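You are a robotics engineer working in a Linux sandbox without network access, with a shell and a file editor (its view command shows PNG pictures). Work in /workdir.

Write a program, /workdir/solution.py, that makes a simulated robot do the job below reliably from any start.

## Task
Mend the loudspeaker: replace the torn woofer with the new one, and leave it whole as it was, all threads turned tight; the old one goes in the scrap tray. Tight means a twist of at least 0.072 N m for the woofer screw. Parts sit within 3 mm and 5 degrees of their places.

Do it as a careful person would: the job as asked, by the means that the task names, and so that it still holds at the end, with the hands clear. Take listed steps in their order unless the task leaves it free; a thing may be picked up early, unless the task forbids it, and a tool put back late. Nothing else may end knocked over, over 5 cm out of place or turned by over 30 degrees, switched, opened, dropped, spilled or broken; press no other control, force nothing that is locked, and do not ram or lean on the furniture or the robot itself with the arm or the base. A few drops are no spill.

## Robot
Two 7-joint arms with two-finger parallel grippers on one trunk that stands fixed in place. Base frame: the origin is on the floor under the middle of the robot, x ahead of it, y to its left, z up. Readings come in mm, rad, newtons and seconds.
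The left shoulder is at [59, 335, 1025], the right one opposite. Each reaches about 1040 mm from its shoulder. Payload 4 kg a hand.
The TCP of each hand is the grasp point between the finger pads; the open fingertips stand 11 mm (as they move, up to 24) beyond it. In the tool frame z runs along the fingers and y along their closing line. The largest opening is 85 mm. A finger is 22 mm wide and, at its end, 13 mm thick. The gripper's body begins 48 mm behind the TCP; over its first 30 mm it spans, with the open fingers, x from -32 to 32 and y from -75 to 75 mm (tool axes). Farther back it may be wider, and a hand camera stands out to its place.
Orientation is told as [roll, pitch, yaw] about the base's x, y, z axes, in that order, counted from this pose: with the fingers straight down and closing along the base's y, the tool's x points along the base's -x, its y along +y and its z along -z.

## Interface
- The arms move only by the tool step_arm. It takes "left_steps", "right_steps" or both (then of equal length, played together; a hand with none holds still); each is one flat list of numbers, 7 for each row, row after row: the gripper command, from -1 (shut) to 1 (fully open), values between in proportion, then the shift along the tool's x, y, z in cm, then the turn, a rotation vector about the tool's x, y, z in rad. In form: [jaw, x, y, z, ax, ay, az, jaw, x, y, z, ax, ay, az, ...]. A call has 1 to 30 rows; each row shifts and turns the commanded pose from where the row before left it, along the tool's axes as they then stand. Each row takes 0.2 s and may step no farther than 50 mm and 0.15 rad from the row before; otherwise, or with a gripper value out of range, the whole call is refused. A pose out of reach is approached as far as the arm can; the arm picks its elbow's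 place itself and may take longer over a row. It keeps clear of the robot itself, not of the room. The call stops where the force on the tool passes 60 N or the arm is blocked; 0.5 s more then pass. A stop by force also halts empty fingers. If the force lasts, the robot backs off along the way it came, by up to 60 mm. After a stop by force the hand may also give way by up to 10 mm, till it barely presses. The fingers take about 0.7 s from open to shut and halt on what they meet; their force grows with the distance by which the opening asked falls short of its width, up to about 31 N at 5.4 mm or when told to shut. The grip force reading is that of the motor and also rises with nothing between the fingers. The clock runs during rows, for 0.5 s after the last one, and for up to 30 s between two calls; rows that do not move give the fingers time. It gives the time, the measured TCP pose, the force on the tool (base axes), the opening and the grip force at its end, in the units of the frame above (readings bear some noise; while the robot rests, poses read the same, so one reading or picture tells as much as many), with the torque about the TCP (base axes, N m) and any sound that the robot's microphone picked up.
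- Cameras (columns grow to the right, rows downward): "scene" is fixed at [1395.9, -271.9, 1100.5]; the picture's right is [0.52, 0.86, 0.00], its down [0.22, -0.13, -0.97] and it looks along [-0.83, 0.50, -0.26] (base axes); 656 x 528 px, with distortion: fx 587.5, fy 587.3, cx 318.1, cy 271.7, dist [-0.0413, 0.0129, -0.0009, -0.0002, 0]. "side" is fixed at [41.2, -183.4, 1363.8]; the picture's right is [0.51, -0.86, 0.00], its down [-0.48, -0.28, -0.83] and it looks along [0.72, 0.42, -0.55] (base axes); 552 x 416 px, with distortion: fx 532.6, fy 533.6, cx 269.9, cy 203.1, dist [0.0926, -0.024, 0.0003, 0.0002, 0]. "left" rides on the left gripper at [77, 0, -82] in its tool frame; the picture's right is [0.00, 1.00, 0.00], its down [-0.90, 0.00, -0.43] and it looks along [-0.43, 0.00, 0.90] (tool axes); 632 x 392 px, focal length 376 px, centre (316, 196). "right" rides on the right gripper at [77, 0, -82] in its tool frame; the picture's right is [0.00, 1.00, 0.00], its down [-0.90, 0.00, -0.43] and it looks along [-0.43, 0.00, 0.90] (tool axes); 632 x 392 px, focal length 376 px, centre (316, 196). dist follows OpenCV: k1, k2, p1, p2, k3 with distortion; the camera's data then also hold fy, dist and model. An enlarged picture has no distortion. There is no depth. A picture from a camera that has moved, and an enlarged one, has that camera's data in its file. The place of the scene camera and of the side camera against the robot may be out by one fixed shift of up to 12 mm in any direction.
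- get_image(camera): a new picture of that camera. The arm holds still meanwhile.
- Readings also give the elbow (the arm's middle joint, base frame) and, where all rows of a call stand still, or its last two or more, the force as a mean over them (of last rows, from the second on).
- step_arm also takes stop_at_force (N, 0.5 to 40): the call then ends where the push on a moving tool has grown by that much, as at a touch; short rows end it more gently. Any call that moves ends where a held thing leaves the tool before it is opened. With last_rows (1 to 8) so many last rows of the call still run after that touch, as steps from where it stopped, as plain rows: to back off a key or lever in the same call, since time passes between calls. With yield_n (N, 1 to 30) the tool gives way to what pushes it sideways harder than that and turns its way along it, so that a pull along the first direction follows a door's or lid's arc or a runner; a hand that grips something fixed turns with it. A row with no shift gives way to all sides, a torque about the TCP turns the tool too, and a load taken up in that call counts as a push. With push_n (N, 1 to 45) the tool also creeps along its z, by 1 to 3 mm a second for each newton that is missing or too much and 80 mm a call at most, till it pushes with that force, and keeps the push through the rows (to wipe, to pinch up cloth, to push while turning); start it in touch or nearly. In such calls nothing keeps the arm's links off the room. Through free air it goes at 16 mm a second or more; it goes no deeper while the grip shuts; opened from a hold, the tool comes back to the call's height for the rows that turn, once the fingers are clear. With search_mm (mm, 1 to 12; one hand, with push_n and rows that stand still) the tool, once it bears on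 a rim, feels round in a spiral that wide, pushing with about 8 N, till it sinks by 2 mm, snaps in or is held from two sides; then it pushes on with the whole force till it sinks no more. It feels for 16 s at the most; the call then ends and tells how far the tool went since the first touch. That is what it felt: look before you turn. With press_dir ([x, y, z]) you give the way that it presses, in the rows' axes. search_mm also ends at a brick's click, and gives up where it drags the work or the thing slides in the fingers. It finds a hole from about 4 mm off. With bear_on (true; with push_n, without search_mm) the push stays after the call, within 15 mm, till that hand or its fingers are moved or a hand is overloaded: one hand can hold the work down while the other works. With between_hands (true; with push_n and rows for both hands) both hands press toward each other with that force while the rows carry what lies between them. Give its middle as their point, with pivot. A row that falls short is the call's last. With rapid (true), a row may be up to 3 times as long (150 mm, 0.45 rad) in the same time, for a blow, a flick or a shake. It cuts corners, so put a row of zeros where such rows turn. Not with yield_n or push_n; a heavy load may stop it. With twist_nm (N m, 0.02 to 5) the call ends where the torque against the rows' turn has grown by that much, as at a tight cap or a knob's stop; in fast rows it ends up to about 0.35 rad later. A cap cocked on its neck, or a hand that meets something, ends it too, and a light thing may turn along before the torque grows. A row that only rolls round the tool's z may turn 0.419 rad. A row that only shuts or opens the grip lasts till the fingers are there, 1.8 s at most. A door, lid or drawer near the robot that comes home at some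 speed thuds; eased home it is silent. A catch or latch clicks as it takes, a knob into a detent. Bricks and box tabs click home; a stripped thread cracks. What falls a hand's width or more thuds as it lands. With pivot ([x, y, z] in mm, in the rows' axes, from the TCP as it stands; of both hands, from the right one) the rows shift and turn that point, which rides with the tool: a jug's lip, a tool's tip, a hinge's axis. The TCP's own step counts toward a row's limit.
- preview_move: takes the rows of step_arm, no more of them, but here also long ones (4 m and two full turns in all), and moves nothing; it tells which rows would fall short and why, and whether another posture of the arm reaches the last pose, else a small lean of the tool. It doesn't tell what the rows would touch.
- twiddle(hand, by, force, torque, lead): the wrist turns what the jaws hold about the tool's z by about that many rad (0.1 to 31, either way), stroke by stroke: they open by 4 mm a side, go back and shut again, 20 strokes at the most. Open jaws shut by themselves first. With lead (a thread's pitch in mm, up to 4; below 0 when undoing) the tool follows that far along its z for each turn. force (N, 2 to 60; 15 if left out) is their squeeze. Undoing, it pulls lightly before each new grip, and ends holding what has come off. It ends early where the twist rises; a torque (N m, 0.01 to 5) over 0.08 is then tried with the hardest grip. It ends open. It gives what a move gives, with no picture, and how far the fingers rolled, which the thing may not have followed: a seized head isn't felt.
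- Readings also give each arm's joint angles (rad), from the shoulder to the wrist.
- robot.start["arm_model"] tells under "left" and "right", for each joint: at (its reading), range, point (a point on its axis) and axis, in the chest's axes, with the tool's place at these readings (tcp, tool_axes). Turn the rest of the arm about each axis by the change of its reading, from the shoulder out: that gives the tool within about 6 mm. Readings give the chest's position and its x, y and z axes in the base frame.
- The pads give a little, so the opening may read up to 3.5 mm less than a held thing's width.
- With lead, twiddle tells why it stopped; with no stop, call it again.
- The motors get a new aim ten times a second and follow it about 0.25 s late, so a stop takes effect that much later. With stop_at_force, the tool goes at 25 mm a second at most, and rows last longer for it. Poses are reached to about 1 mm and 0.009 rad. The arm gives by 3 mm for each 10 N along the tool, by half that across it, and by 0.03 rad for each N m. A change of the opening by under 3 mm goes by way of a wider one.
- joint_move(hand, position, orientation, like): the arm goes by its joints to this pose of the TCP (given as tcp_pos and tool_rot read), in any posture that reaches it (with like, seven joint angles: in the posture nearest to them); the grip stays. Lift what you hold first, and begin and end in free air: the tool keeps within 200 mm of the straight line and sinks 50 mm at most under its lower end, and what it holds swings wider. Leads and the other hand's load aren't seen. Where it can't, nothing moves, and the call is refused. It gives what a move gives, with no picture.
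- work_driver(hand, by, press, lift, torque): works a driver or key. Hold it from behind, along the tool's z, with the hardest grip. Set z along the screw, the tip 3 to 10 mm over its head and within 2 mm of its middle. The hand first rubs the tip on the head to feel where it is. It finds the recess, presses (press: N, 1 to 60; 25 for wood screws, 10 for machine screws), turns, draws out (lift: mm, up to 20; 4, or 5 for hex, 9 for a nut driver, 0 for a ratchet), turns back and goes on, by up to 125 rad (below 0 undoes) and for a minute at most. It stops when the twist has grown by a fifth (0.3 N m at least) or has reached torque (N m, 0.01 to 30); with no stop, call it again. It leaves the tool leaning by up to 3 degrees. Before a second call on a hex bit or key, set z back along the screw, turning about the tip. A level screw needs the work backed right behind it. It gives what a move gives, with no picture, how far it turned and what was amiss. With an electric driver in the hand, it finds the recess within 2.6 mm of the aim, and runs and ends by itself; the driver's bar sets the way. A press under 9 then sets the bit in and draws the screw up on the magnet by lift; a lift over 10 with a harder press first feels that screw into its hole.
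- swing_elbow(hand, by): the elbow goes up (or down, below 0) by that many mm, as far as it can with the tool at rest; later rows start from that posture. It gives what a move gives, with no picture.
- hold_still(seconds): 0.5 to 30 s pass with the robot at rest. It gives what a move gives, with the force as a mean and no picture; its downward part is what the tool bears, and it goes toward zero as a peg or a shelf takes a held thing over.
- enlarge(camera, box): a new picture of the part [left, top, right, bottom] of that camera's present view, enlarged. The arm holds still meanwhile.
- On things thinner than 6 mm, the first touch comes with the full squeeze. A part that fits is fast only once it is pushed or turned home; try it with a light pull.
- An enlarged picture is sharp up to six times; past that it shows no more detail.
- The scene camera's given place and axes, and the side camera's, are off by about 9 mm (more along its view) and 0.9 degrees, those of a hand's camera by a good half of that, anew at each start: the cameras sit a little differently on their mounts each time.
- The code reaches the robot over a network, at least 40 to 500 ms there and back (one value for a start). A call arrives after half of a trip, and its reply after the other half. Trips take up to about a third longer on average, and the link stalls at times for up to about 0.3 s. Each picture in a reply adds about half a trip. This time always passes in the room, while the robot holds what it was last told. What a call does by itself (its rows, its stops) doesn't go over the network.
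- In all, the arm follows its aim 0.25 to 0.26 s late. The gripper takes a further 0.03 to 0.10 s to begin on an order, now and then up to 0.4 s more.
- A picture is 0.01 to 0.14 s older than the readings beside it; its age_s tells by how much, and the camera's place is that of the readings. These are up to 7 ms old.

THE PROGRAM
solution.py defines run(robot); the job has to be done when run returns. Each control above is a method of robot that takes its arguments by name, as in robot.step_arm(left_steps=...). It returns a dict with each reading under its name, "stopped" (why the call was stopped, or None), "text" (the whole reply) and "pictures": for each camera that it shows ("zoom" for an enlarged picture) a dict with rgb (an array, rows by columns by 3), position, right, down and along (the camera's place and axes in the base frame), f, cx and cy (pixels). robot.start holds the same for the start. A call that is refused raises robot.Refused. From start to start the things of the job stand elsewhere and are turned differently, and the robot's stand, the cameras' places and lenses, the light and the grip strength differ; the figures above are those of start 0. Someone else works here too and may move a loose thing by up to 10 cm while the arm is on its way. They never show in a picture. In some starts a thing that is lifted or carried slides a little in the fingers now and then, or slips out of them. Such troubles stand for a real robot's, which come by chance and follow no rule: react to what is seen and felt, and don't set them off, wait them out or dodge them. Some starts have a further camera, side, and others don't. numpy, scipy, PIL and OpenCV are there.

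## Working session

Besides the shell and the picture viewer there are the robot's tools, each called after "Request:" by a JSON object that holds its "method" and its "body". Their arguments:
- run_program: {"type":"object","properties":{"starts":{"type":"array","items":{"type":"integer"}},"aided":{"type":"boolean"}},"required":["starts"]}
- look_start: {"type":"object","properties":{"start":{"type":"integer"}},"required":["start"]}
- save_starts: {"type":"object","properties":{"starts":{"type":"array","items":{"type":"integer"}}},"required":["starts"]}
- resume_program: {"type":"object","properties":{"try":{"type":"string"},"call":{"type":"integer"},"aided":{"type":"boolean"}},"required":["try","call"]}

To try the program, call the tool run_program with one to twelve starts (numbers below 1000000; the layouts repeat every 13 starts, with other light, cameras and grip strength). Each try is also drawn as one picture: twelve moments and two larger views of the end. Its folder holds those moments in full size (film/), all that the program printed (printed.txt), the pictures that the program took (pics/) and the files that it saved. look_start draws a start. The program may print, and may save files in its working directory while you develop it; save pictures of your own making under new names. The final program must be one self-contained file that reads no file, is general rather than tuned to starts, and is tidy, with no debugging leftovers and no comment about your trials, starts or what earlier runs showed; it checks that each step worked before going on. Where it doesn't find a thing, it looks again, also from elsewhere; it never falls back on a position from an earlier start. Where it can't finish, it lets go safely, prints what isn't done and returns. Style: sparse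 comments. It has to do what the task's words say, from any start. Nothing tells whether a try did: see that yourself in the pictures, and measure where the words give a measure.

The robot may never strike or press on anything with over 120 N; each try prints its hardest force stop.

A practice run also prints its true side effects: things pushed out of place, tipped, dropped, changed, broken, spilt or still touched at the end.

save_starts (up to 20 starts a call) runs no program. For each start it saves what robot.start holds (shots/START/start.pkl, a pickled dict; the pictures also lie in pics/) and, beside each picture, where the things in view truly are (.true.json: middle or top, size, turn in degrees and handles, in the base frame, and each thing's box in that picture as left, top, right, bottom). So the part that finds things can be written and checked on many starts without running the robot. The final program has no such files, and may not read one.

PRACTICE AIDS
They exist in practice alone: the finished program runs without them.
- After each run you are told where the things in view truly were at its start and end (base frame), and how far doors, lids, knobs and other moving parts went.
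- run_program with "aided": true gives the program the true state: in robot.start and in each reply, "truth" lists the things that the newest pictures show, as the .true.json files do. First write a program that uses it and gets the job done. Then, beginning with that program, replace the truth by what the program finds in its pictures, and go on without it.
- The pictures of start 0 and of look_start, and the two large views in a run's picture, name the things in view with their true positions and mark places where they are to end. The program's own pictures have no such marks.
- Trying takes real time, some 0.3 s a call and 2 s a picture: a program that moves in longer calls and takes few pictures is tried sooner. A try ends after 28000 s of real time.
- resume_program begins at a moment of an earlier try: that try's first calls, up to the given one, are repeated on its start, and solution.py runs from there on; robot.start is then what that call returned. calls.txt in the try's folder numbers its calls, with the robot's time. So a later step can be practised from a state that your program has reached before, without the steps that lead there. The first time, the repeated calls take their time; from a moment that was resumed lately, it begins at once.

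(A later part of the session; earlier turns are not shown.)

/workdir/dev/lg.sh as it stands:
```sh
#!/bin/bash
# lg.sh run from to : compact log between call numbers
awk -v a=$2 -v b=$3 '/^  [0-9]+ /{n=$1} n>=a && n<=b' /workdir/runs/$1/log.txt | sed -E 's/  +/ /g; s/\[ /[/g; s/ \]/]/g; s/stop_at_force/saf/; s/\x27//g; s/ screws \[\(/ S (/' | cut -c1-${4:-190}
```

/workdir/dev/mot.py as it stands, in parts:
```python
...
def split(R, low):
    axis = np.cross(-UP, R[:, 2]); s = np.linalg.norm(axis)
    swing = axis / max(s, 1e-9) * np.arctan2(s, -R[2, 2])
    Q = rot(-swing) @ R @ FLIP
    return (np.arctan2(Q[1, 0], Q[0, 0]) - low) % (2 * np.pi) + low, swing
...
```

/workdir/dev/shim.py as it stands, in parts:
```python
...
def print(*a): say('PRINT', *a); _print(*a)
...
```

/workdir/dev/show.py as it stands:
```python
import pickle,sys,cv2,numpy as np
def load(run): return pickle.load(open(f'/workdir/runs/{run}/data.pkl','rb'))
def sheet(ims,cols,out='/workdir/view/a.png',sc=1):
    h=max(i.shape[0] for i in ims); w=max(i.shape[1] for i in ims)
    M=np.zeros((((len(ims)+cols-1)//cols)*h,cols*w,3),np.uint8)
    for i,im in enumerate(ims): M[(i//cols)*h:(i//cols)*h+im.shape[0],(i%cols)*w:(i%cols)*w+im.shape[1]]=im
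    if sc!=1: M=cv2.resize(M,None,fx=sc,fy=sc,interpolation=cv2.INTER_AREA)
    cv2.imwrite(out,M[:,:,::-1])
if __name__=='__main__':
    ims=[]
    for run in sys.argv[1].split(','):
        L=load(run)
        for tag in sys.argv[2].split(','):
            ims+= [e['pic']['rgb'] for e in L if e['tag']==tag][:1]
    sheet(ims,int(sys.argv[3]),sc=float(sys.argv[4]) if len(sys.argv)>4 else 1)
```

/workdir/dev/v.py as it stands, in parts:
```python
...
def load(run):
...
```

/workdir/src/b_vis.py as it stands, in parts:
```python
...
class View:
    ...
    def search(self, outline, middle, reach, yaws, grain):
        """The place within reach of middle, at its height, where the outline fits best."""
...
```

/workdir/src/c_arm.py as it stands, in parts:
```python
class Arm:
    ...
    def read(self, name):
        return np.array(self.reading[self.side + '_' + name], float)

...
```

```bash
cd /workdir; for s in 27 29 30; do echo == $s; n=$(grep -m1 -E "^  [0-9]+ [0-9]+ tighten" runs/024_start$s/log.txt | awk '{print $1}'); dev/lg.sh 024_start$s $n 500 | grep -v -E "get_image|enlarge|settle|free|seat_bit l 2|put miss" | cut -c1-170| tail -48; done; dev/lg.sh 024_start31 3 20 250
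```

```text
== 27
 338 583 tighten/seat_bit/find_cabinet l 9 [560.4 -60.3 1121.7] F [0.1 0.6 -3.1] Tz 0.0 w 41.9 
# cabinet [634.42 52.81 869.95] 1.59 sup 0.58 err [-0.98 -0.21 -0.05] 2.0 S ([-38.5, -38.8, 2.1], 0), ([-38.3, 39.3, 2.1], 0), ([39.5, -38.9, 2.1], 0), ([39.7, 39.1, 2.1]
# driver [86.01 -2.85 189.18] [-0.41 0.01 -0.91] err [-0.74 -0.32 -0.09]
 340 586 tighten/seat_bit l 7 [595.6 91.7 1101.5] F [-0.9 -1.1 -4.] Tz -0.01 w 41.9 
 343 590 tighten/seat_bit l 7 {push_n: 3} [594.8 91.2 1084.1] F [0. -0.1 0.5] Tz 0.0 w 41.9 
# tip [0.3 0.62 6.32]
 346 595 tighten/seat_bit l 7 {push_n: 3} [595.1 90.8 1084.2] F [-0.6 -0.5 1.6] Tz 0.03 w 41.9 
# tip [0.36 0.37 6.42]
 351 602 tighten/seat_bit l 7 {push_n: 3} [595.1 92. 1084.1] F [0. -1.9 2.1] Tz 0.0 w 41.9 
# tip [0.37 0.23 6.32]
 354 607 tighten/seat_bit l 7 {push_n: 3} [594.1 90.6 1084.1] F [0.8 0.3 1.9] Tz 0.03 w 41.9 
# tip [0.23 -0.06 6.32]
 360 615 tighten/seat_bit l 7 {push_n: 3} [594.3 89.4 1084.1] F [0. 0.2 0.3] Tz -0.02 w 41.9 
# tip [0.24 -0.14 6.32]
 362 618 tighten/seat_bit/find_cabinet l 7 [560.1 -59.8 1122.8] F [-0.7 0.2 -2.8] Tz -0.02 w 41.9 
# cabinet [634.75 52.74 869.95] 1.56 sup 0.57 err [-0.65 -0.29 -0.05] 2.0 S ([-38.8, -38.7, 2.1], 0), ([-38.7, 39.3, 2.1], 0), ([39.2, -38.8, 2.1], 0), ([39.3, 39.2, 2.1]
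# driver [86.19 -2.51 189.19] [-0.41 0.01 -0.91] err [0.25 -0.21 -0.19]
 364 621 tighten/seat_bit l 7 [594.1 90.5 1100.7] F [-0.6 0.3 -3.6] Tz 0.01 w 41.9 
 369 628 tighten/seat_bit l 7 {push_n: 3} [595.4 90.7 1084.3] F [0. -0.4 0.6] Tz 0.01 w 41.9 
# tip [-0.08 0.43 6.45]
 373 634 tighten/seat_bit l 7 {push_n: 3} [595.6 90.7 1084.3] F [-1.4 0.9 0.2] Tz 0.02 w 41.9 
# tip [0.17 0.04 6.45]
 378 641 tighten/seat_bit l 7 {push_n: 3} [594.9 91.2 1084.2] F [0.5 0.7 1.5] Tz -0.04 w 41.9 
# tip [0.42 -0.06 6.35]
 382 647 tighten/seat_bit l 7 {push_n: 3} [594.3 90.9 1084.2] F [1. 1.3 0.5] Tz 0.0 w 41.9 
# tip [0.37 0.11 6.35]
 388 655 tighten/seat_bit l 7 {push_n: 3} [594.7 89.5 1084.3] F [0.3 1.7 -1.] Tz 0.03 w 41.9 
# tip [0.36 -0.2 6.45]
PRINT not done: the bit did not go into a screw
== 29
 338 617 tighten/seat_bit l 6 [721.8 62.2 1102.2] F [0.5 0.4 -4.] Tz 0.02 w 41.9 
 340 620 tighten/seat_bit l 7 {push_n: 3} [721.2 62.2 1092.8] F [0.4 0.3 -1.2] Tz 0.0 w 41.9 
# tip [-0.16 0.16 12.79]
 346 628 tighten/seat_bit l 7 {push_n: 3} [723.1 62. 1092.7] F [0.7 0.3 0.9] Tz 0.01 w 41.9 
# tip [1.65 0.35 12.69]
 350 635 tighten/seat_bit l 7 {push_n: 3} [721.7 63.4 1087.9] F [-0.9 -0.5 1.9] Tz 0.02 w 41.9 
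# tip [0.04 1.7 7.89]
 351 638 tighten l 8 {push_n: 12} [721.1 61.9 1088.] F [-1.3 -2.6 7.9] Tz 0.0 w 41.9 
# tip [0.08 -4.49 8.03]
 352 644 tighten l 30 {push_n: 10, twist_nm: 0.13} [720.7 61.2 1087.6] F [-0.3 -2.5 8.3] Tz 0.02 w 41.9 
 353 648 tighten l 11 {push_n: 10, twist_nm: 0.13} [720.1 63.3 1087.5] F [-2.4 0.2 7.] Tz 0.02 w 41.9 
# tip [-2.41 0.13 7.5]
 354 650 tighten l 8 {push_n: 4, twist_nm: 0.11} [720.9 63.7 1087.2] F [-0.7 0.1 -0.4] Tz -0.04 w 41.9 
# tip [-1.42 2.08 7.2]
 355 652 tighten l 8 {push_n: 4, twist_nm: 0.11} [721.2 63.8 1087.2] F [-0.1 -0.5 0.] Tz -0.01 w 41.9 
# tip [-1.55 2.09 7.2]
 356 655 tighten l 8 {push_n: 4, twist_nm: 0.11} [721. 64.2 1087.2] F [-0.5 -0.2 0.7] Tz -0.05 w 41.9 
# tip [-1.05 2.2 7.19]
 357 656 tighten l 2 [721.9 63.5 1095.1] F [0.1 -0.6 -3.] Tz -0.02 w 41.9 
 358 660 tighten/seat_bit/find_cabinet l 9 [635.9 -13.4 1123.5] F [-0.2 -0.1 -4.3] Tz -0.01 w 41.9 
# cabinet [681.51 101.4 869.87] -0.51 sup 0.49 err [-0.49 -0.6 -0.13] 0.0 S ([-39.2, -37.8, 2.1], 0), ([-38.9, 40.3, -2.9], 0), ([38.8, -38.1, 2.1], 0), ([39.1, 40.0, 2.1
# driver [85.43 -0.87 198.76] [-0.39 0. -0.92] err [0.51 0. -0.03]
 360 662 tighten/seat_bit l 6 [722.5 62.7 1100.2] F [0. -0.4 -4.4] Tz -0.03 w 41.9 
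 363 667 tighten/seat_bit l 7 {push_n: 3} [721.9 61.7 1094.1] F [0.2 2.1 0.9] Tz 0.0 w 41.9 
# tip [0.38 0.92 7.89]
 366 672 tighten/seat_bit l 7 {push_n: 3} [722.8 62.3 1093.8] F [0.4 1.1 -0.3] Tz -0.01 w 41.9 
# tip [0.68 1.2 7.6]
 370 678 tighten/seat_bit l 7 {push_n: 3} [722.4 63.3 1094.] F [-0.5 0. 1.6] Tz 0.03 w 41.9 
# tip [0.1 0.92 7.8]
 376 687 tighten/seat_bit l 7 {push_n: 3} [720.7 62. 1093.9] F [1.8 0.7 1.7] Tz -0.02 w 41.9 
# tip [0.36 0.85 7.69]
 382 696 tighten/seat_bit l 7 {push_n: 3} [722.3 61.8 1094.4] F [0.6 3. -0.9] Tz 0.01 w 41.9 
# tip [-0.66 0.51 8.2]
 384 700 tighten/seat_bit/find_cabinet l 7 [629.4 -16.6 1132.3] F [0.2 -1.1 -3.9] Tz 0.01 w 41.9 
# cabinet [681.38 101.33 869.87] -0.57 sup 0.49 err [-0.62 -0.67 -0.13] 0.0 S ([-39.0, -37.7, 2.1], 0), ([-38.8, 40.3, -2.9], 0), ([39.0, -37.9, 2.1], 0), ([39.2, 40.1, 2
# driver [85. -0.38 199.04] [-0.38 0. -0.92] err [-0.42 -0.2 -0.18]
 386 702 tighten/seat_bit l 7 [722.3 63.6 1103.9] F [-0.4 0.3 -3.5] Tz -0.02 w 41.9 
 391 710 tighten/seat_bit l 7 {push_n: 3} [722.1 62.2 1094.] F [0.9 1.4 1.] Tz 0.03 w 41.9 
# tip [0.29 0.92 7.71]
 395 716 tighten/seat_bit l 7 {push_n: 3} [722.9 62.8 1094.7] F [-0.3 2.3 0.3] Tz -0.04 w 41.9 
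# tip [0.66 0.41 8.41]
 399 722 tighten/seat_bit l 7 {push_n: 3} [722.5 63.2 1093.9] F [1.2 0.2 -0.4] Tz 0.0 w 41.9 
# tip [0.42 1.05 7.61]
 405 731 tighten/seat_bit l 7 {push_n: 3} [720.6 62.4 1094.4] F [1. 1.5 -1.5] Tz 0.06 w 41.9 
# tip [-0.29 0.89 8.1]
 411 739 tighten/seat_bit l 7 {push_n: 3} [721.8 61.4 1094.1] F [0.1 2. -0.8] Tz -0.02 w 41.9 
# tip [-0.05 0.3 7.81]
PRINT not done: the bit did not go into a screw
== 30
# tip [1.5 0.12 1.66]
#MOVED spare loudspeaker [631.0, 43.0, 806.0] [-1. 2. 0.] -10.0 tilt 0 since 354
#MOVED new woofer [624.0, 3.0, 853.0] [-2. 1. 0.] -100.0 tilt 0 since 354
 355 529 tighten l 4 [593.5 47.7 1108.8] F [0.8 -0.3 -2.8] Tz -0.02 w 42.1 
 356 531 tighten/seat_bit/find_cabinet l 7 [547.9 -102.1 1123.3] F [-0.2 0.3 -3.1] Tz -0.03 w 42.1 
# cabinet [623.41 3.39 869.92] 349.42 sup 0.49 err [-0.64 -0.22 -0.08] -10.0 S ([-37.9, -39.0, 2.1], 0), ([-38.3, 39.3, -2.9], 0), ([39.4, -38.8, 2.1], 0), ([39.0, 39.4, 
# driver [85.07 0.92 187.97] [-0.41 -0.01 -0.91] err [-0.21 0.35 -0.32]
 358 533 tighten/seat_bit l 7 [654.6 -42.5 1096.4] F [0.6 -0.6 -4.8] Tz 0.0 w 42.1 
 363 539 tighten/seat_bit l 7 {push_n: 3} [655. -41.1 1084.1] F [0.7 0. 3.7] Tz 0.04 w 42.1 
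# tip [0.59 0.35 7.86]
 364 541 tighten l 8 {push_n: 12} [654.7 -41.1 1082.4] F [-0.7 -0.3 8.1] Tz 0.0 w 42.1 
# tip [0.54 0.16 6.16]
 365 547 tighten l 30 {push_n: 10, twist_nm: 0.13} [655.7 -41.6 1078.2] F [0.1 0.2 -1.5] Tz 0.06 w 42.1 !! [TWIST stopped in row 24 ]
# tip [1.26 0.34 1.96]
 366 549 tighten l 9 {push_n: 4, twist_nm: 0.11} [655.7 -41.1 1078.2] F [-0.2 -1. -1.2] Tz 0.16 w 42.1 !! [TWIST stopped in row 5 (]
# tip [1.18 0.44 1.96]
#MOVED spare loudspeaker [629.0, 42.0, 806.0] [-2. -1. 0.] -12.0 tilt 0 since 366
#MOVED new woofer [621.0, 3.0, 853.0] [-3. 0. 0.] -102.0 tilt 0 since 366
 367 550 tighten l 4 [654.9 -40.5 1108.4] F [0.1 -0.6 -2.9] Tz 0.01 w 42.1 
 368 552 tighten/seat_bit/find_cabinet l 7 [547.7 -100.5 1121.3] F [-0.1 -0.6 -4.1] Tz -0.04 w 42.1 
# cabinet [619.95 3.1 869.92] 348.23 sup 0.49 err [-0.73 0.23 -0.08] -12.0 S ([-37.9, -38.6, 2.1], 0), ([-37.7, 39.0, -2.9], 0), ([39.8, -38.8, -2.9], 0), ([40.0, 38.9, 2
# driver [85.22 0.88 187.79] [-0.41 -0. -0.91] err [-0.07 0.4 -0.06]
 370 554 tighten/seat_bit l 8 [667.4 32.1 1097.3] F [-1. 0.4 -3.4] Tz 0.01 w 42.1 
 373 558 tighten/seat_bit l 7 {push_n: 3} [666.4 32.8 1088.6] F [0.1 0.3 0.] Tz 0.02 w 42.1 
# tip [0.69 -1.21 12.46]
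 376 562 tighten/seat_bit l 7 {push_n: 3} [667.6 34.1 1088.6] F [0.6 0.6 0.6] Tz 0.01 w 42.1 
# tip [1.6 0.31 12.46]
 379 566 tighten/seat_bit l 7 {push_n: 3} [666.9 34.3 1088.6] F [-0.3 0.5 -0.3] Tz 0.01 w 42.1 
# tip [-0.23 0.96 12.46]
 382 570 tighten/seat_bit l 7 {push_n: 3} [665.2 33.8 1086.7] F [0.3 -0.8 1.8] Tz 0.02 w 42.1 
# tip [-2.7 -0.4 10.56]
 388 577 tighten/seat_bit l 7 {push_n: 3} [666.5 32.2 1088.6] F [-1. 0. -0.1] Tz 0.0 w 42.1 
# tip [0.91 -1.18 12.45]
 390 580 tighten/seat_bit/find_cabinet l 8 [542.9 -99.6 1120.8] F [-0.3 0.3 -3.] Tz -0.02 w 42.1 
# cabinet [620.31 3.13 869.92] 348.30 sup 0.52 err [-0.37 0.26 -0.08] -12.0 S ([-38.3, -38.7, 2.1], 0), ([-38.0, 39.0, -2.9], 0), ([39.4, -39.0, -2.9], 0), ([39.7, 38.7, 
# driver [83.08 0.32 191.6] [-0.39 -0. -0.92] err [0.29 -0.12 0.04]
 392 583 tighten/seat_bit l 8 [667.7 33.9 1099.5] F [0.1 -0.4 -2.6] Tz -0.02 w 42.1 
 394 586 tighten/seat_bit l 7 {push_n: 3} [667.9 34. 1092.3] F [0.8 0.1 0.4] Tz 0.0 w 42.1 
# tip [0.15 0.38 13.55]
 397 590 tighten/seat_bit l 7 {push_n: 3} [669.2 33.5 1092.3] F [0.6 -0.1 0.1] Tz 0.0 w 42.1 
# tip [1.79 0.66 13.55]
 401 595 tighten/seat_bit l 7 {push_n: 3} [667.4 34.6 1092.3] F [0.9 0. 0.6] Tz 0.02 w 42.1 
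# tip [-0. 0.83 13.55]
 407 602 tighten/seat_bit l 7 {push_n: 3} [666.3 32.8 1092.3] F [-0.5 0.8 -0.9] Tz -0.03 w 42.1 
# tip [-2.07 -2.9 13.57]
 412 608 tighten/seat_bit l 7 {push_n: 3} [667. 33.2 1092.1] F [0.6 0.1 -0.2] Tz 0.0 w 42.1 
# tip [0.48 -1.02 13.35]
PRINT not done: the bit did not go into a screw
 3 7 get_ready l 0 {hand: left, position: [430.0, 130.0, 1150.0], orientation: [0.0, 0.0, 0.3], like: [0.5, 0.3, 0, 1.3, 0, 1.5, 2.3]} [430.4 129.7 1150.4] F [-0.8 -0.7 0.5] Tz -0.03 w 85.0 
 4 9 calibrate/find_driver/scan l 6 [449.3 229.4 1165.] F [0.5 -0.4 0.4] Tz 0.0 w 85.0 
 5 get_image calibrate/find_driver/scan
# search CROSS [586.29 127.7 966.25] 45.9 sup 0.40
 6 12 calibrate/find_driver/scan l 9 [455.5 393.2 1166.1] F [0.5 0. 0.1] Tz 0.01 w 85.0 !! [the left forearm leant on something, up to 26 N, stops so far: 1, stopped in row 8 (left hand): the arm was blocked (forearm on something outside); the comman
 7 16 calibrate/find_driver/scan l 14 [407.7 -22.6 1173.2] F [-0.3 -0.4 0.] Tz -0.04 w 85.0 !! [the left forearm leant on something, up to 7 N, stops so far: 1]
 8 get_image calibrate/find_driver/scan
# search CROSS [479.49 -81.53 966.25] 26.1 sup 0.55
 9 19 calibrate/find_driver/scan l 12 [630.5 248.8 1168.2] F [-0.4 0.1 -0.9] Tz -0.01 w 85.0 !! [stops so far: 1]
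 10 get_image calibrate/find_driver/scan
# search CROSS [709.11 192.51 966.25] -4.6 sup 0.57
 11 22 calibrate l 4 [660.9 235.5 1165.1] F [-0.4 -1.3 -0.9] Tz -0.01 w 85.0 !! [left hand out of reach, approached as far as the arm can: row 1 (row 1: joint 6 at its end (1 is at the shoulder); short by 4.0 mm and 0.0 rad), stops so far: 1]
 12 22 calibrate l 4 [661.8 234.6 1164.4] F [-0.2 -0.6 -0.6] Tz -0.01 w 85.0 !! [left hand out of reach, approached as far as the arm can: row 1 (row 1: joint 6 at its end (1 is at the shoulder); short by 27.0 mm and 0.035 rad), stops so far: 1]
PRINT not done: the left arm did not get there: out of reach
```

```bash
cd /workdir && cat > dev/slides.py <<'E'
import sys,re,glob,numpy as np
for d in sorted(sum((glob.glob(f'/workdir/runs/{a}*') for a in sys.argv[1:]),[])):
    last=None; out=[]; n=tag=None
    for l in open(d+'/log.txt'):
        m=re.match(r'  (\d+) (\S+) (\S*)',l)
        if m: n,tag=m[1],m[3]
        if l.startswith('# dock'): pass
        if l.startswith('# driver'):
            v=np.array(re.search(r'\[(.*?)\]',l)[1].split(),float)
            if tag=='take_driver': out.append(f'| take {v.round(1)}')
            elif np.linalg.norm(v-last)>1.8: out.append(f'{n}:{tag.split("/")[0]} {(v-last).round(1)}')
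            last=v
        if l.startswith('# woofer'):
            v=np.array(re.search(r'moved \[(.*?)\]',l)[1].split(),float)
            if np.linalg.norm(v)>1.3: out.append(f'W{n} {v.round(1)} '+re.search(r'tilt \[.*?\]',l)[0])
        if l.startswith('# head') and 'carry' in tag:
            m=re.match(r'# head \[(.*?)\]',l)
            if not m or np.linalg.norm(np.array(m[1].split(),float))>0.7: out.append(f'S{n} '+re.sub(r'array| +',' ',l[7:-1]))
        if l.startswith('#MOVED'):
            v=np.array(re.findall(r'\[(.*?)\]',l)[1].split(),float)
            if np.linalg.norm(v)>8 and not ('woofer' in l and abs(v[2])>5): out.append(f'M{n}:{tag} '+l[7:].split('[')[0]+str(v))
        if 'leant' in l or 'thud' in l or 'crack' in l or 'left the tool' in l: out.append(f'!!{n} '+l.split('!!')[1][:70])
    print(d.split('/')[-1],re.sub(' +',' ','  '.join(out)))
E
python dev/slides.py 021 024; grep -h "^# tip\|^#    tip" runs/024*/log.txt | wc -l
```

```text
021_start0 | take [ 83.7 1.3 189. ] | take [ 82.9 -4.1 190. ]
021_start1 | take [ 83.2 0.9 186.9]
024_start27 | take [ 83.8 1.7 189.4] W208 [ 1.2 -0.7 -1. ] tilt [-0.65 1.69] | take [ 86. -4.3 189.1]
024_start28 | take [ 83.8 1.2 188.8] S123 [0.81 0.57] true ( ([ 0.95, 0.91, -0.27]), 0) | take [ 84.4 -2.3 189.5]
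024_start29 | take [ 83.5 1.1 189.5] 81:undo [-1.6 -0.5 3.3] 107:stow_driver [-3.6 -0.1 5.6] S146 [1.31 0.48] true ( ([ 0.42, -0.8 , 1.03]), 0) S180 [0.29 0.91] true ( ([-0.52, -1.24, 1.23]), 4) W200 [-0.5 -0. -1.6] tilt [-4.87 3.49] S246 [0.73 0.33] true ( ([ 0.39, 0.27, -0.28]), 1) S300 [0.97 0.1 ] true ( ([0.5 , 0.31, 0.43]), 1) | take [ 81.9 -1.5 189.6] 321:set_way [-4.6 0.8 5.5] 359:tighten [ 7.9 -0.7 3.5]
024_start30 | take [ 83.4 1.1 188.7] 72:undo [-0. -0.4 4.7] W224 [ 1. 0.7 -0.9] tilt [-2.3 -4.48] | take [ 85.1 1. 187.9] 391:tighten [-2.1 -0.6 3.8]
024_start31 !!6 ['the left forearm leant on something, up to 26 N', 'stops so far: 1' !!7 ['the left forearm leant on something, up to 7 N', 'stops so far: 1']
024_start32 | take [ 83. 2.6 189.6] 39:green_shows [-0.6 -2.1 4.5] 42:undo [-2.7 -0.6 4.7] S142 [-0.37 0.77] true ( ([ 0.92, 0.56, -0.98]), 0) S160 [-0.14 0.81] true ( ([-0.07, 0. , -0.68]), 0) W180 [-2. -0. 0.8] tilt [-2.05 0.76] W201 [-1.5 -0.1 0.6] tilt [0.07 0.36] S263 [1.02 0.76] true ( ([ 0.49, 0.44, -0.18]), 0) S292 [0.38 0.61] true ( ([ 0.09, 0.15, -0.67]), 1) | take [ 83.6 1.1 188.8]
157
```

View /workdir/runs/024_start31/film.png

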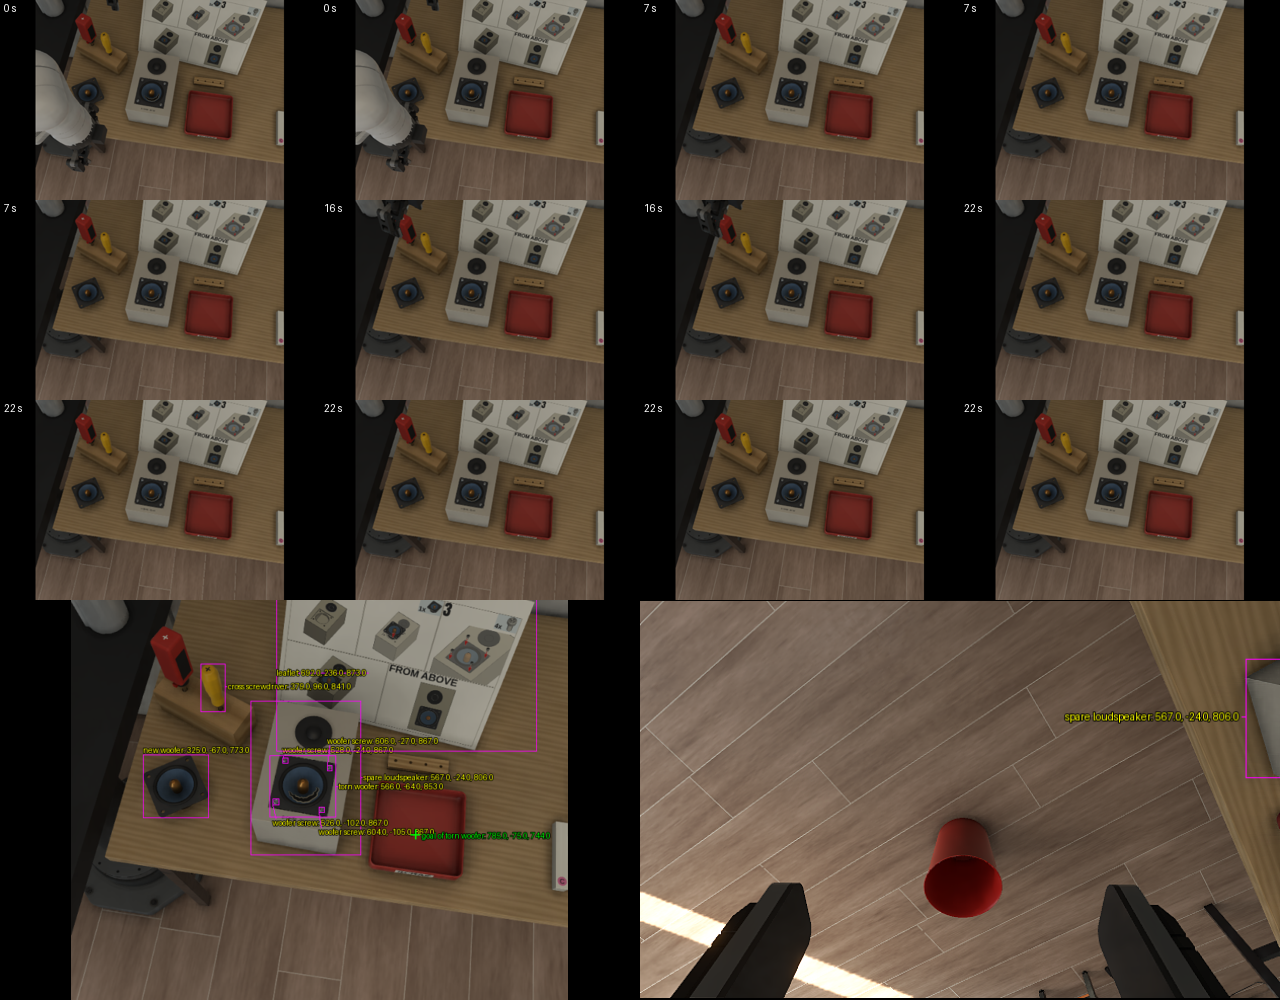

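```bash
cd /workdir && python - <<'E'
import json,glob,pickle,numpy as np
for s in range(13):
    T={}
    for f in glob.glob(f'/workdir/shots/{s}/pics/*.true.json'):
        t=json.load(open(f)); t=t if isinstance(t,list) else t.get('things',t)
        for x in t: T[x['name']]=x
    st=pickle.load(open(f'shots/{s}/start.pkl','rb'))
    g=lambda n:[int(v) for v in T[n].get('centre',T[n].get('top'))[:2]]+[int(T[n].get('yaw',0))] if n in T else None
    print(s,'drv',g('electric cross screwdriver'),'woof',g('torn woofer'),'new',g('new woofer'),'tray',g('scrap tray'),'leaf',g('leaflet'),'hand',np.int32(st['left_tcp_pos']),'elb',np.int32(st['left_elbow']), 'R',np.int32(st['right_tcp_pos']))
E
grep -c . runs/024_start31/calls.txt; python - <<'E'
exec(open('/workdir/dev/v.py').read())
L=load('024_start31')
for e in L: print(e['n'],e['read']['left_tcp_pos'],e['read']['left_elbow'])
for r in ('024_start27','024_start28','024_start29','024_start30','024_start32'):
    L=load(r); E=np.array([e['read']['left_elbow'] for e in L]); print(r,E.min(0),E.max(0),L[E[:,1].argmax()]['tag'])
E
```

```text
0 drv [426, 289, -8] woof [667, 144, 2] new [462, 99, -99] tray [885, 125, 0] leaf None hand [ 445  310 1102] elb [ 131  349 1436] R [ 439 -134 1097]
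1 drv [362, 232, 5] woof [635, 53, 2] new [437, -4, 90] tray [835, 25, 0] leaf [816, 370, -6] hand [ 505  200 1041] elb [ 247  373 1396] R [ 424 -177 1139]
2 drv [353, 166, 34] woof [630, 22, 3] new [450, 13, 150] tray [835, 25, 0] leaf None hand [ 431  157 1116] elb [ 186  353 1425] R [ 491 -232 1049]
3 drv [439, 231, 22] woof [682, 102, 0] new [503, 65, -152] tray [885, 75, 0] leaf None hand [ 389  244 1121] elb [  91  340 1444] R [ 432 -156 1115]
4 drv [380, 166, -2] woof [626, 2, -10] new [409, -37, -136] tray [835, -25, 0] leaf None hand [ 429  163 1110] elb [ 167  337 1431] R [ 430 -161 1104]
5 drv [302, 128, -22] woof [566, -64, -2] new [325, -67, -56] tray [785, -75, 0] leaf [692, 236, -7] hand [ 437  140 1113] elb [ 185  320 1426] R [ 447 -308 1100]
6 drv [379, 214, -16] woof [639, 40, 0] new [441, 21, -177] tray [835, 25, 0] leaf [731, 419, -9] hand [ 488  238 1044] elb [ 211  375 1414] R [ 444 -117 1053]
7 drv [362, 248, -14] woof [625, 71, -5] new [397, 51, -85] tray [835, 75, 0] leaf [762, 408, -7] hand [ 484  247 1050] elb [ 211  394 1410] R [ 448 -101 1079]
8 drv [376, 206, 26] woof [628, 37, -10] new [408, 4, 174] tray [835, 25, 0] leaf [759, 353, -8] hand [ 496  219 1053] elb [ 232  387 1403] R [ 364  -94 1145]
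9 drv [346, 206, -1] woof [637, 187, -5] new [401, 87, 69] tray [835, 125, 0] leaf [672, 508, 11] hand [ 441  316 1109] elb [ 197  510 1379] R [ 451  -88 1097]
10 drv [379, 178, -16] woof [641, -15, 10] new [376, -28, -70] tray [835, -25, 0] leaf None hand [ 435  147 1083] elb [ 210  365 1417] R [ 487 -239 1069]
11 drv [350, 110, 25] woof [650, 6, 6] new [379, -31, 40] tray [835, 25, 0] leaf [728, 390, -17] hand [ 486  242 1052] elb [ 208  384 1415] R [ 440 -131 1072]
12 drv [353, 263, 15] woof [642, 186, -5] new [409, 104, -173] tray [835, 125, 0] leaf None hand [ 389  244 1106] elb [ 178  477 1400] R [ 374  -31 1132]
12
5 [449.3, 229.4, 1165.0] [226.8, 305.1, 1410.2]
8 [407.7, -22.6, 1173.2] [226.6, 200.5, 1384.9]
10 [630.5, 248.8, 1168.2] [297.9, 294.3, 1369.8]
024_start27 [  25.8  158.  1234.1] [ 393.4  353.6 1446.4] calibrate
024_start28 [  29.8  158.3 1240.1] [ 397.5  350.6 1446. ] calibrate
024_start29 [  66.3  145.6 1197.4] [ 420.8  327.8 1448. ] calibrate
024_start30 [  60.9  152.3 1213.4] [ 400.8  335.9 1445.9] calibrate
024_start32 [  38.3  154.2 1243.8] [ 393.8  348.7 1448.1] calibrate
```

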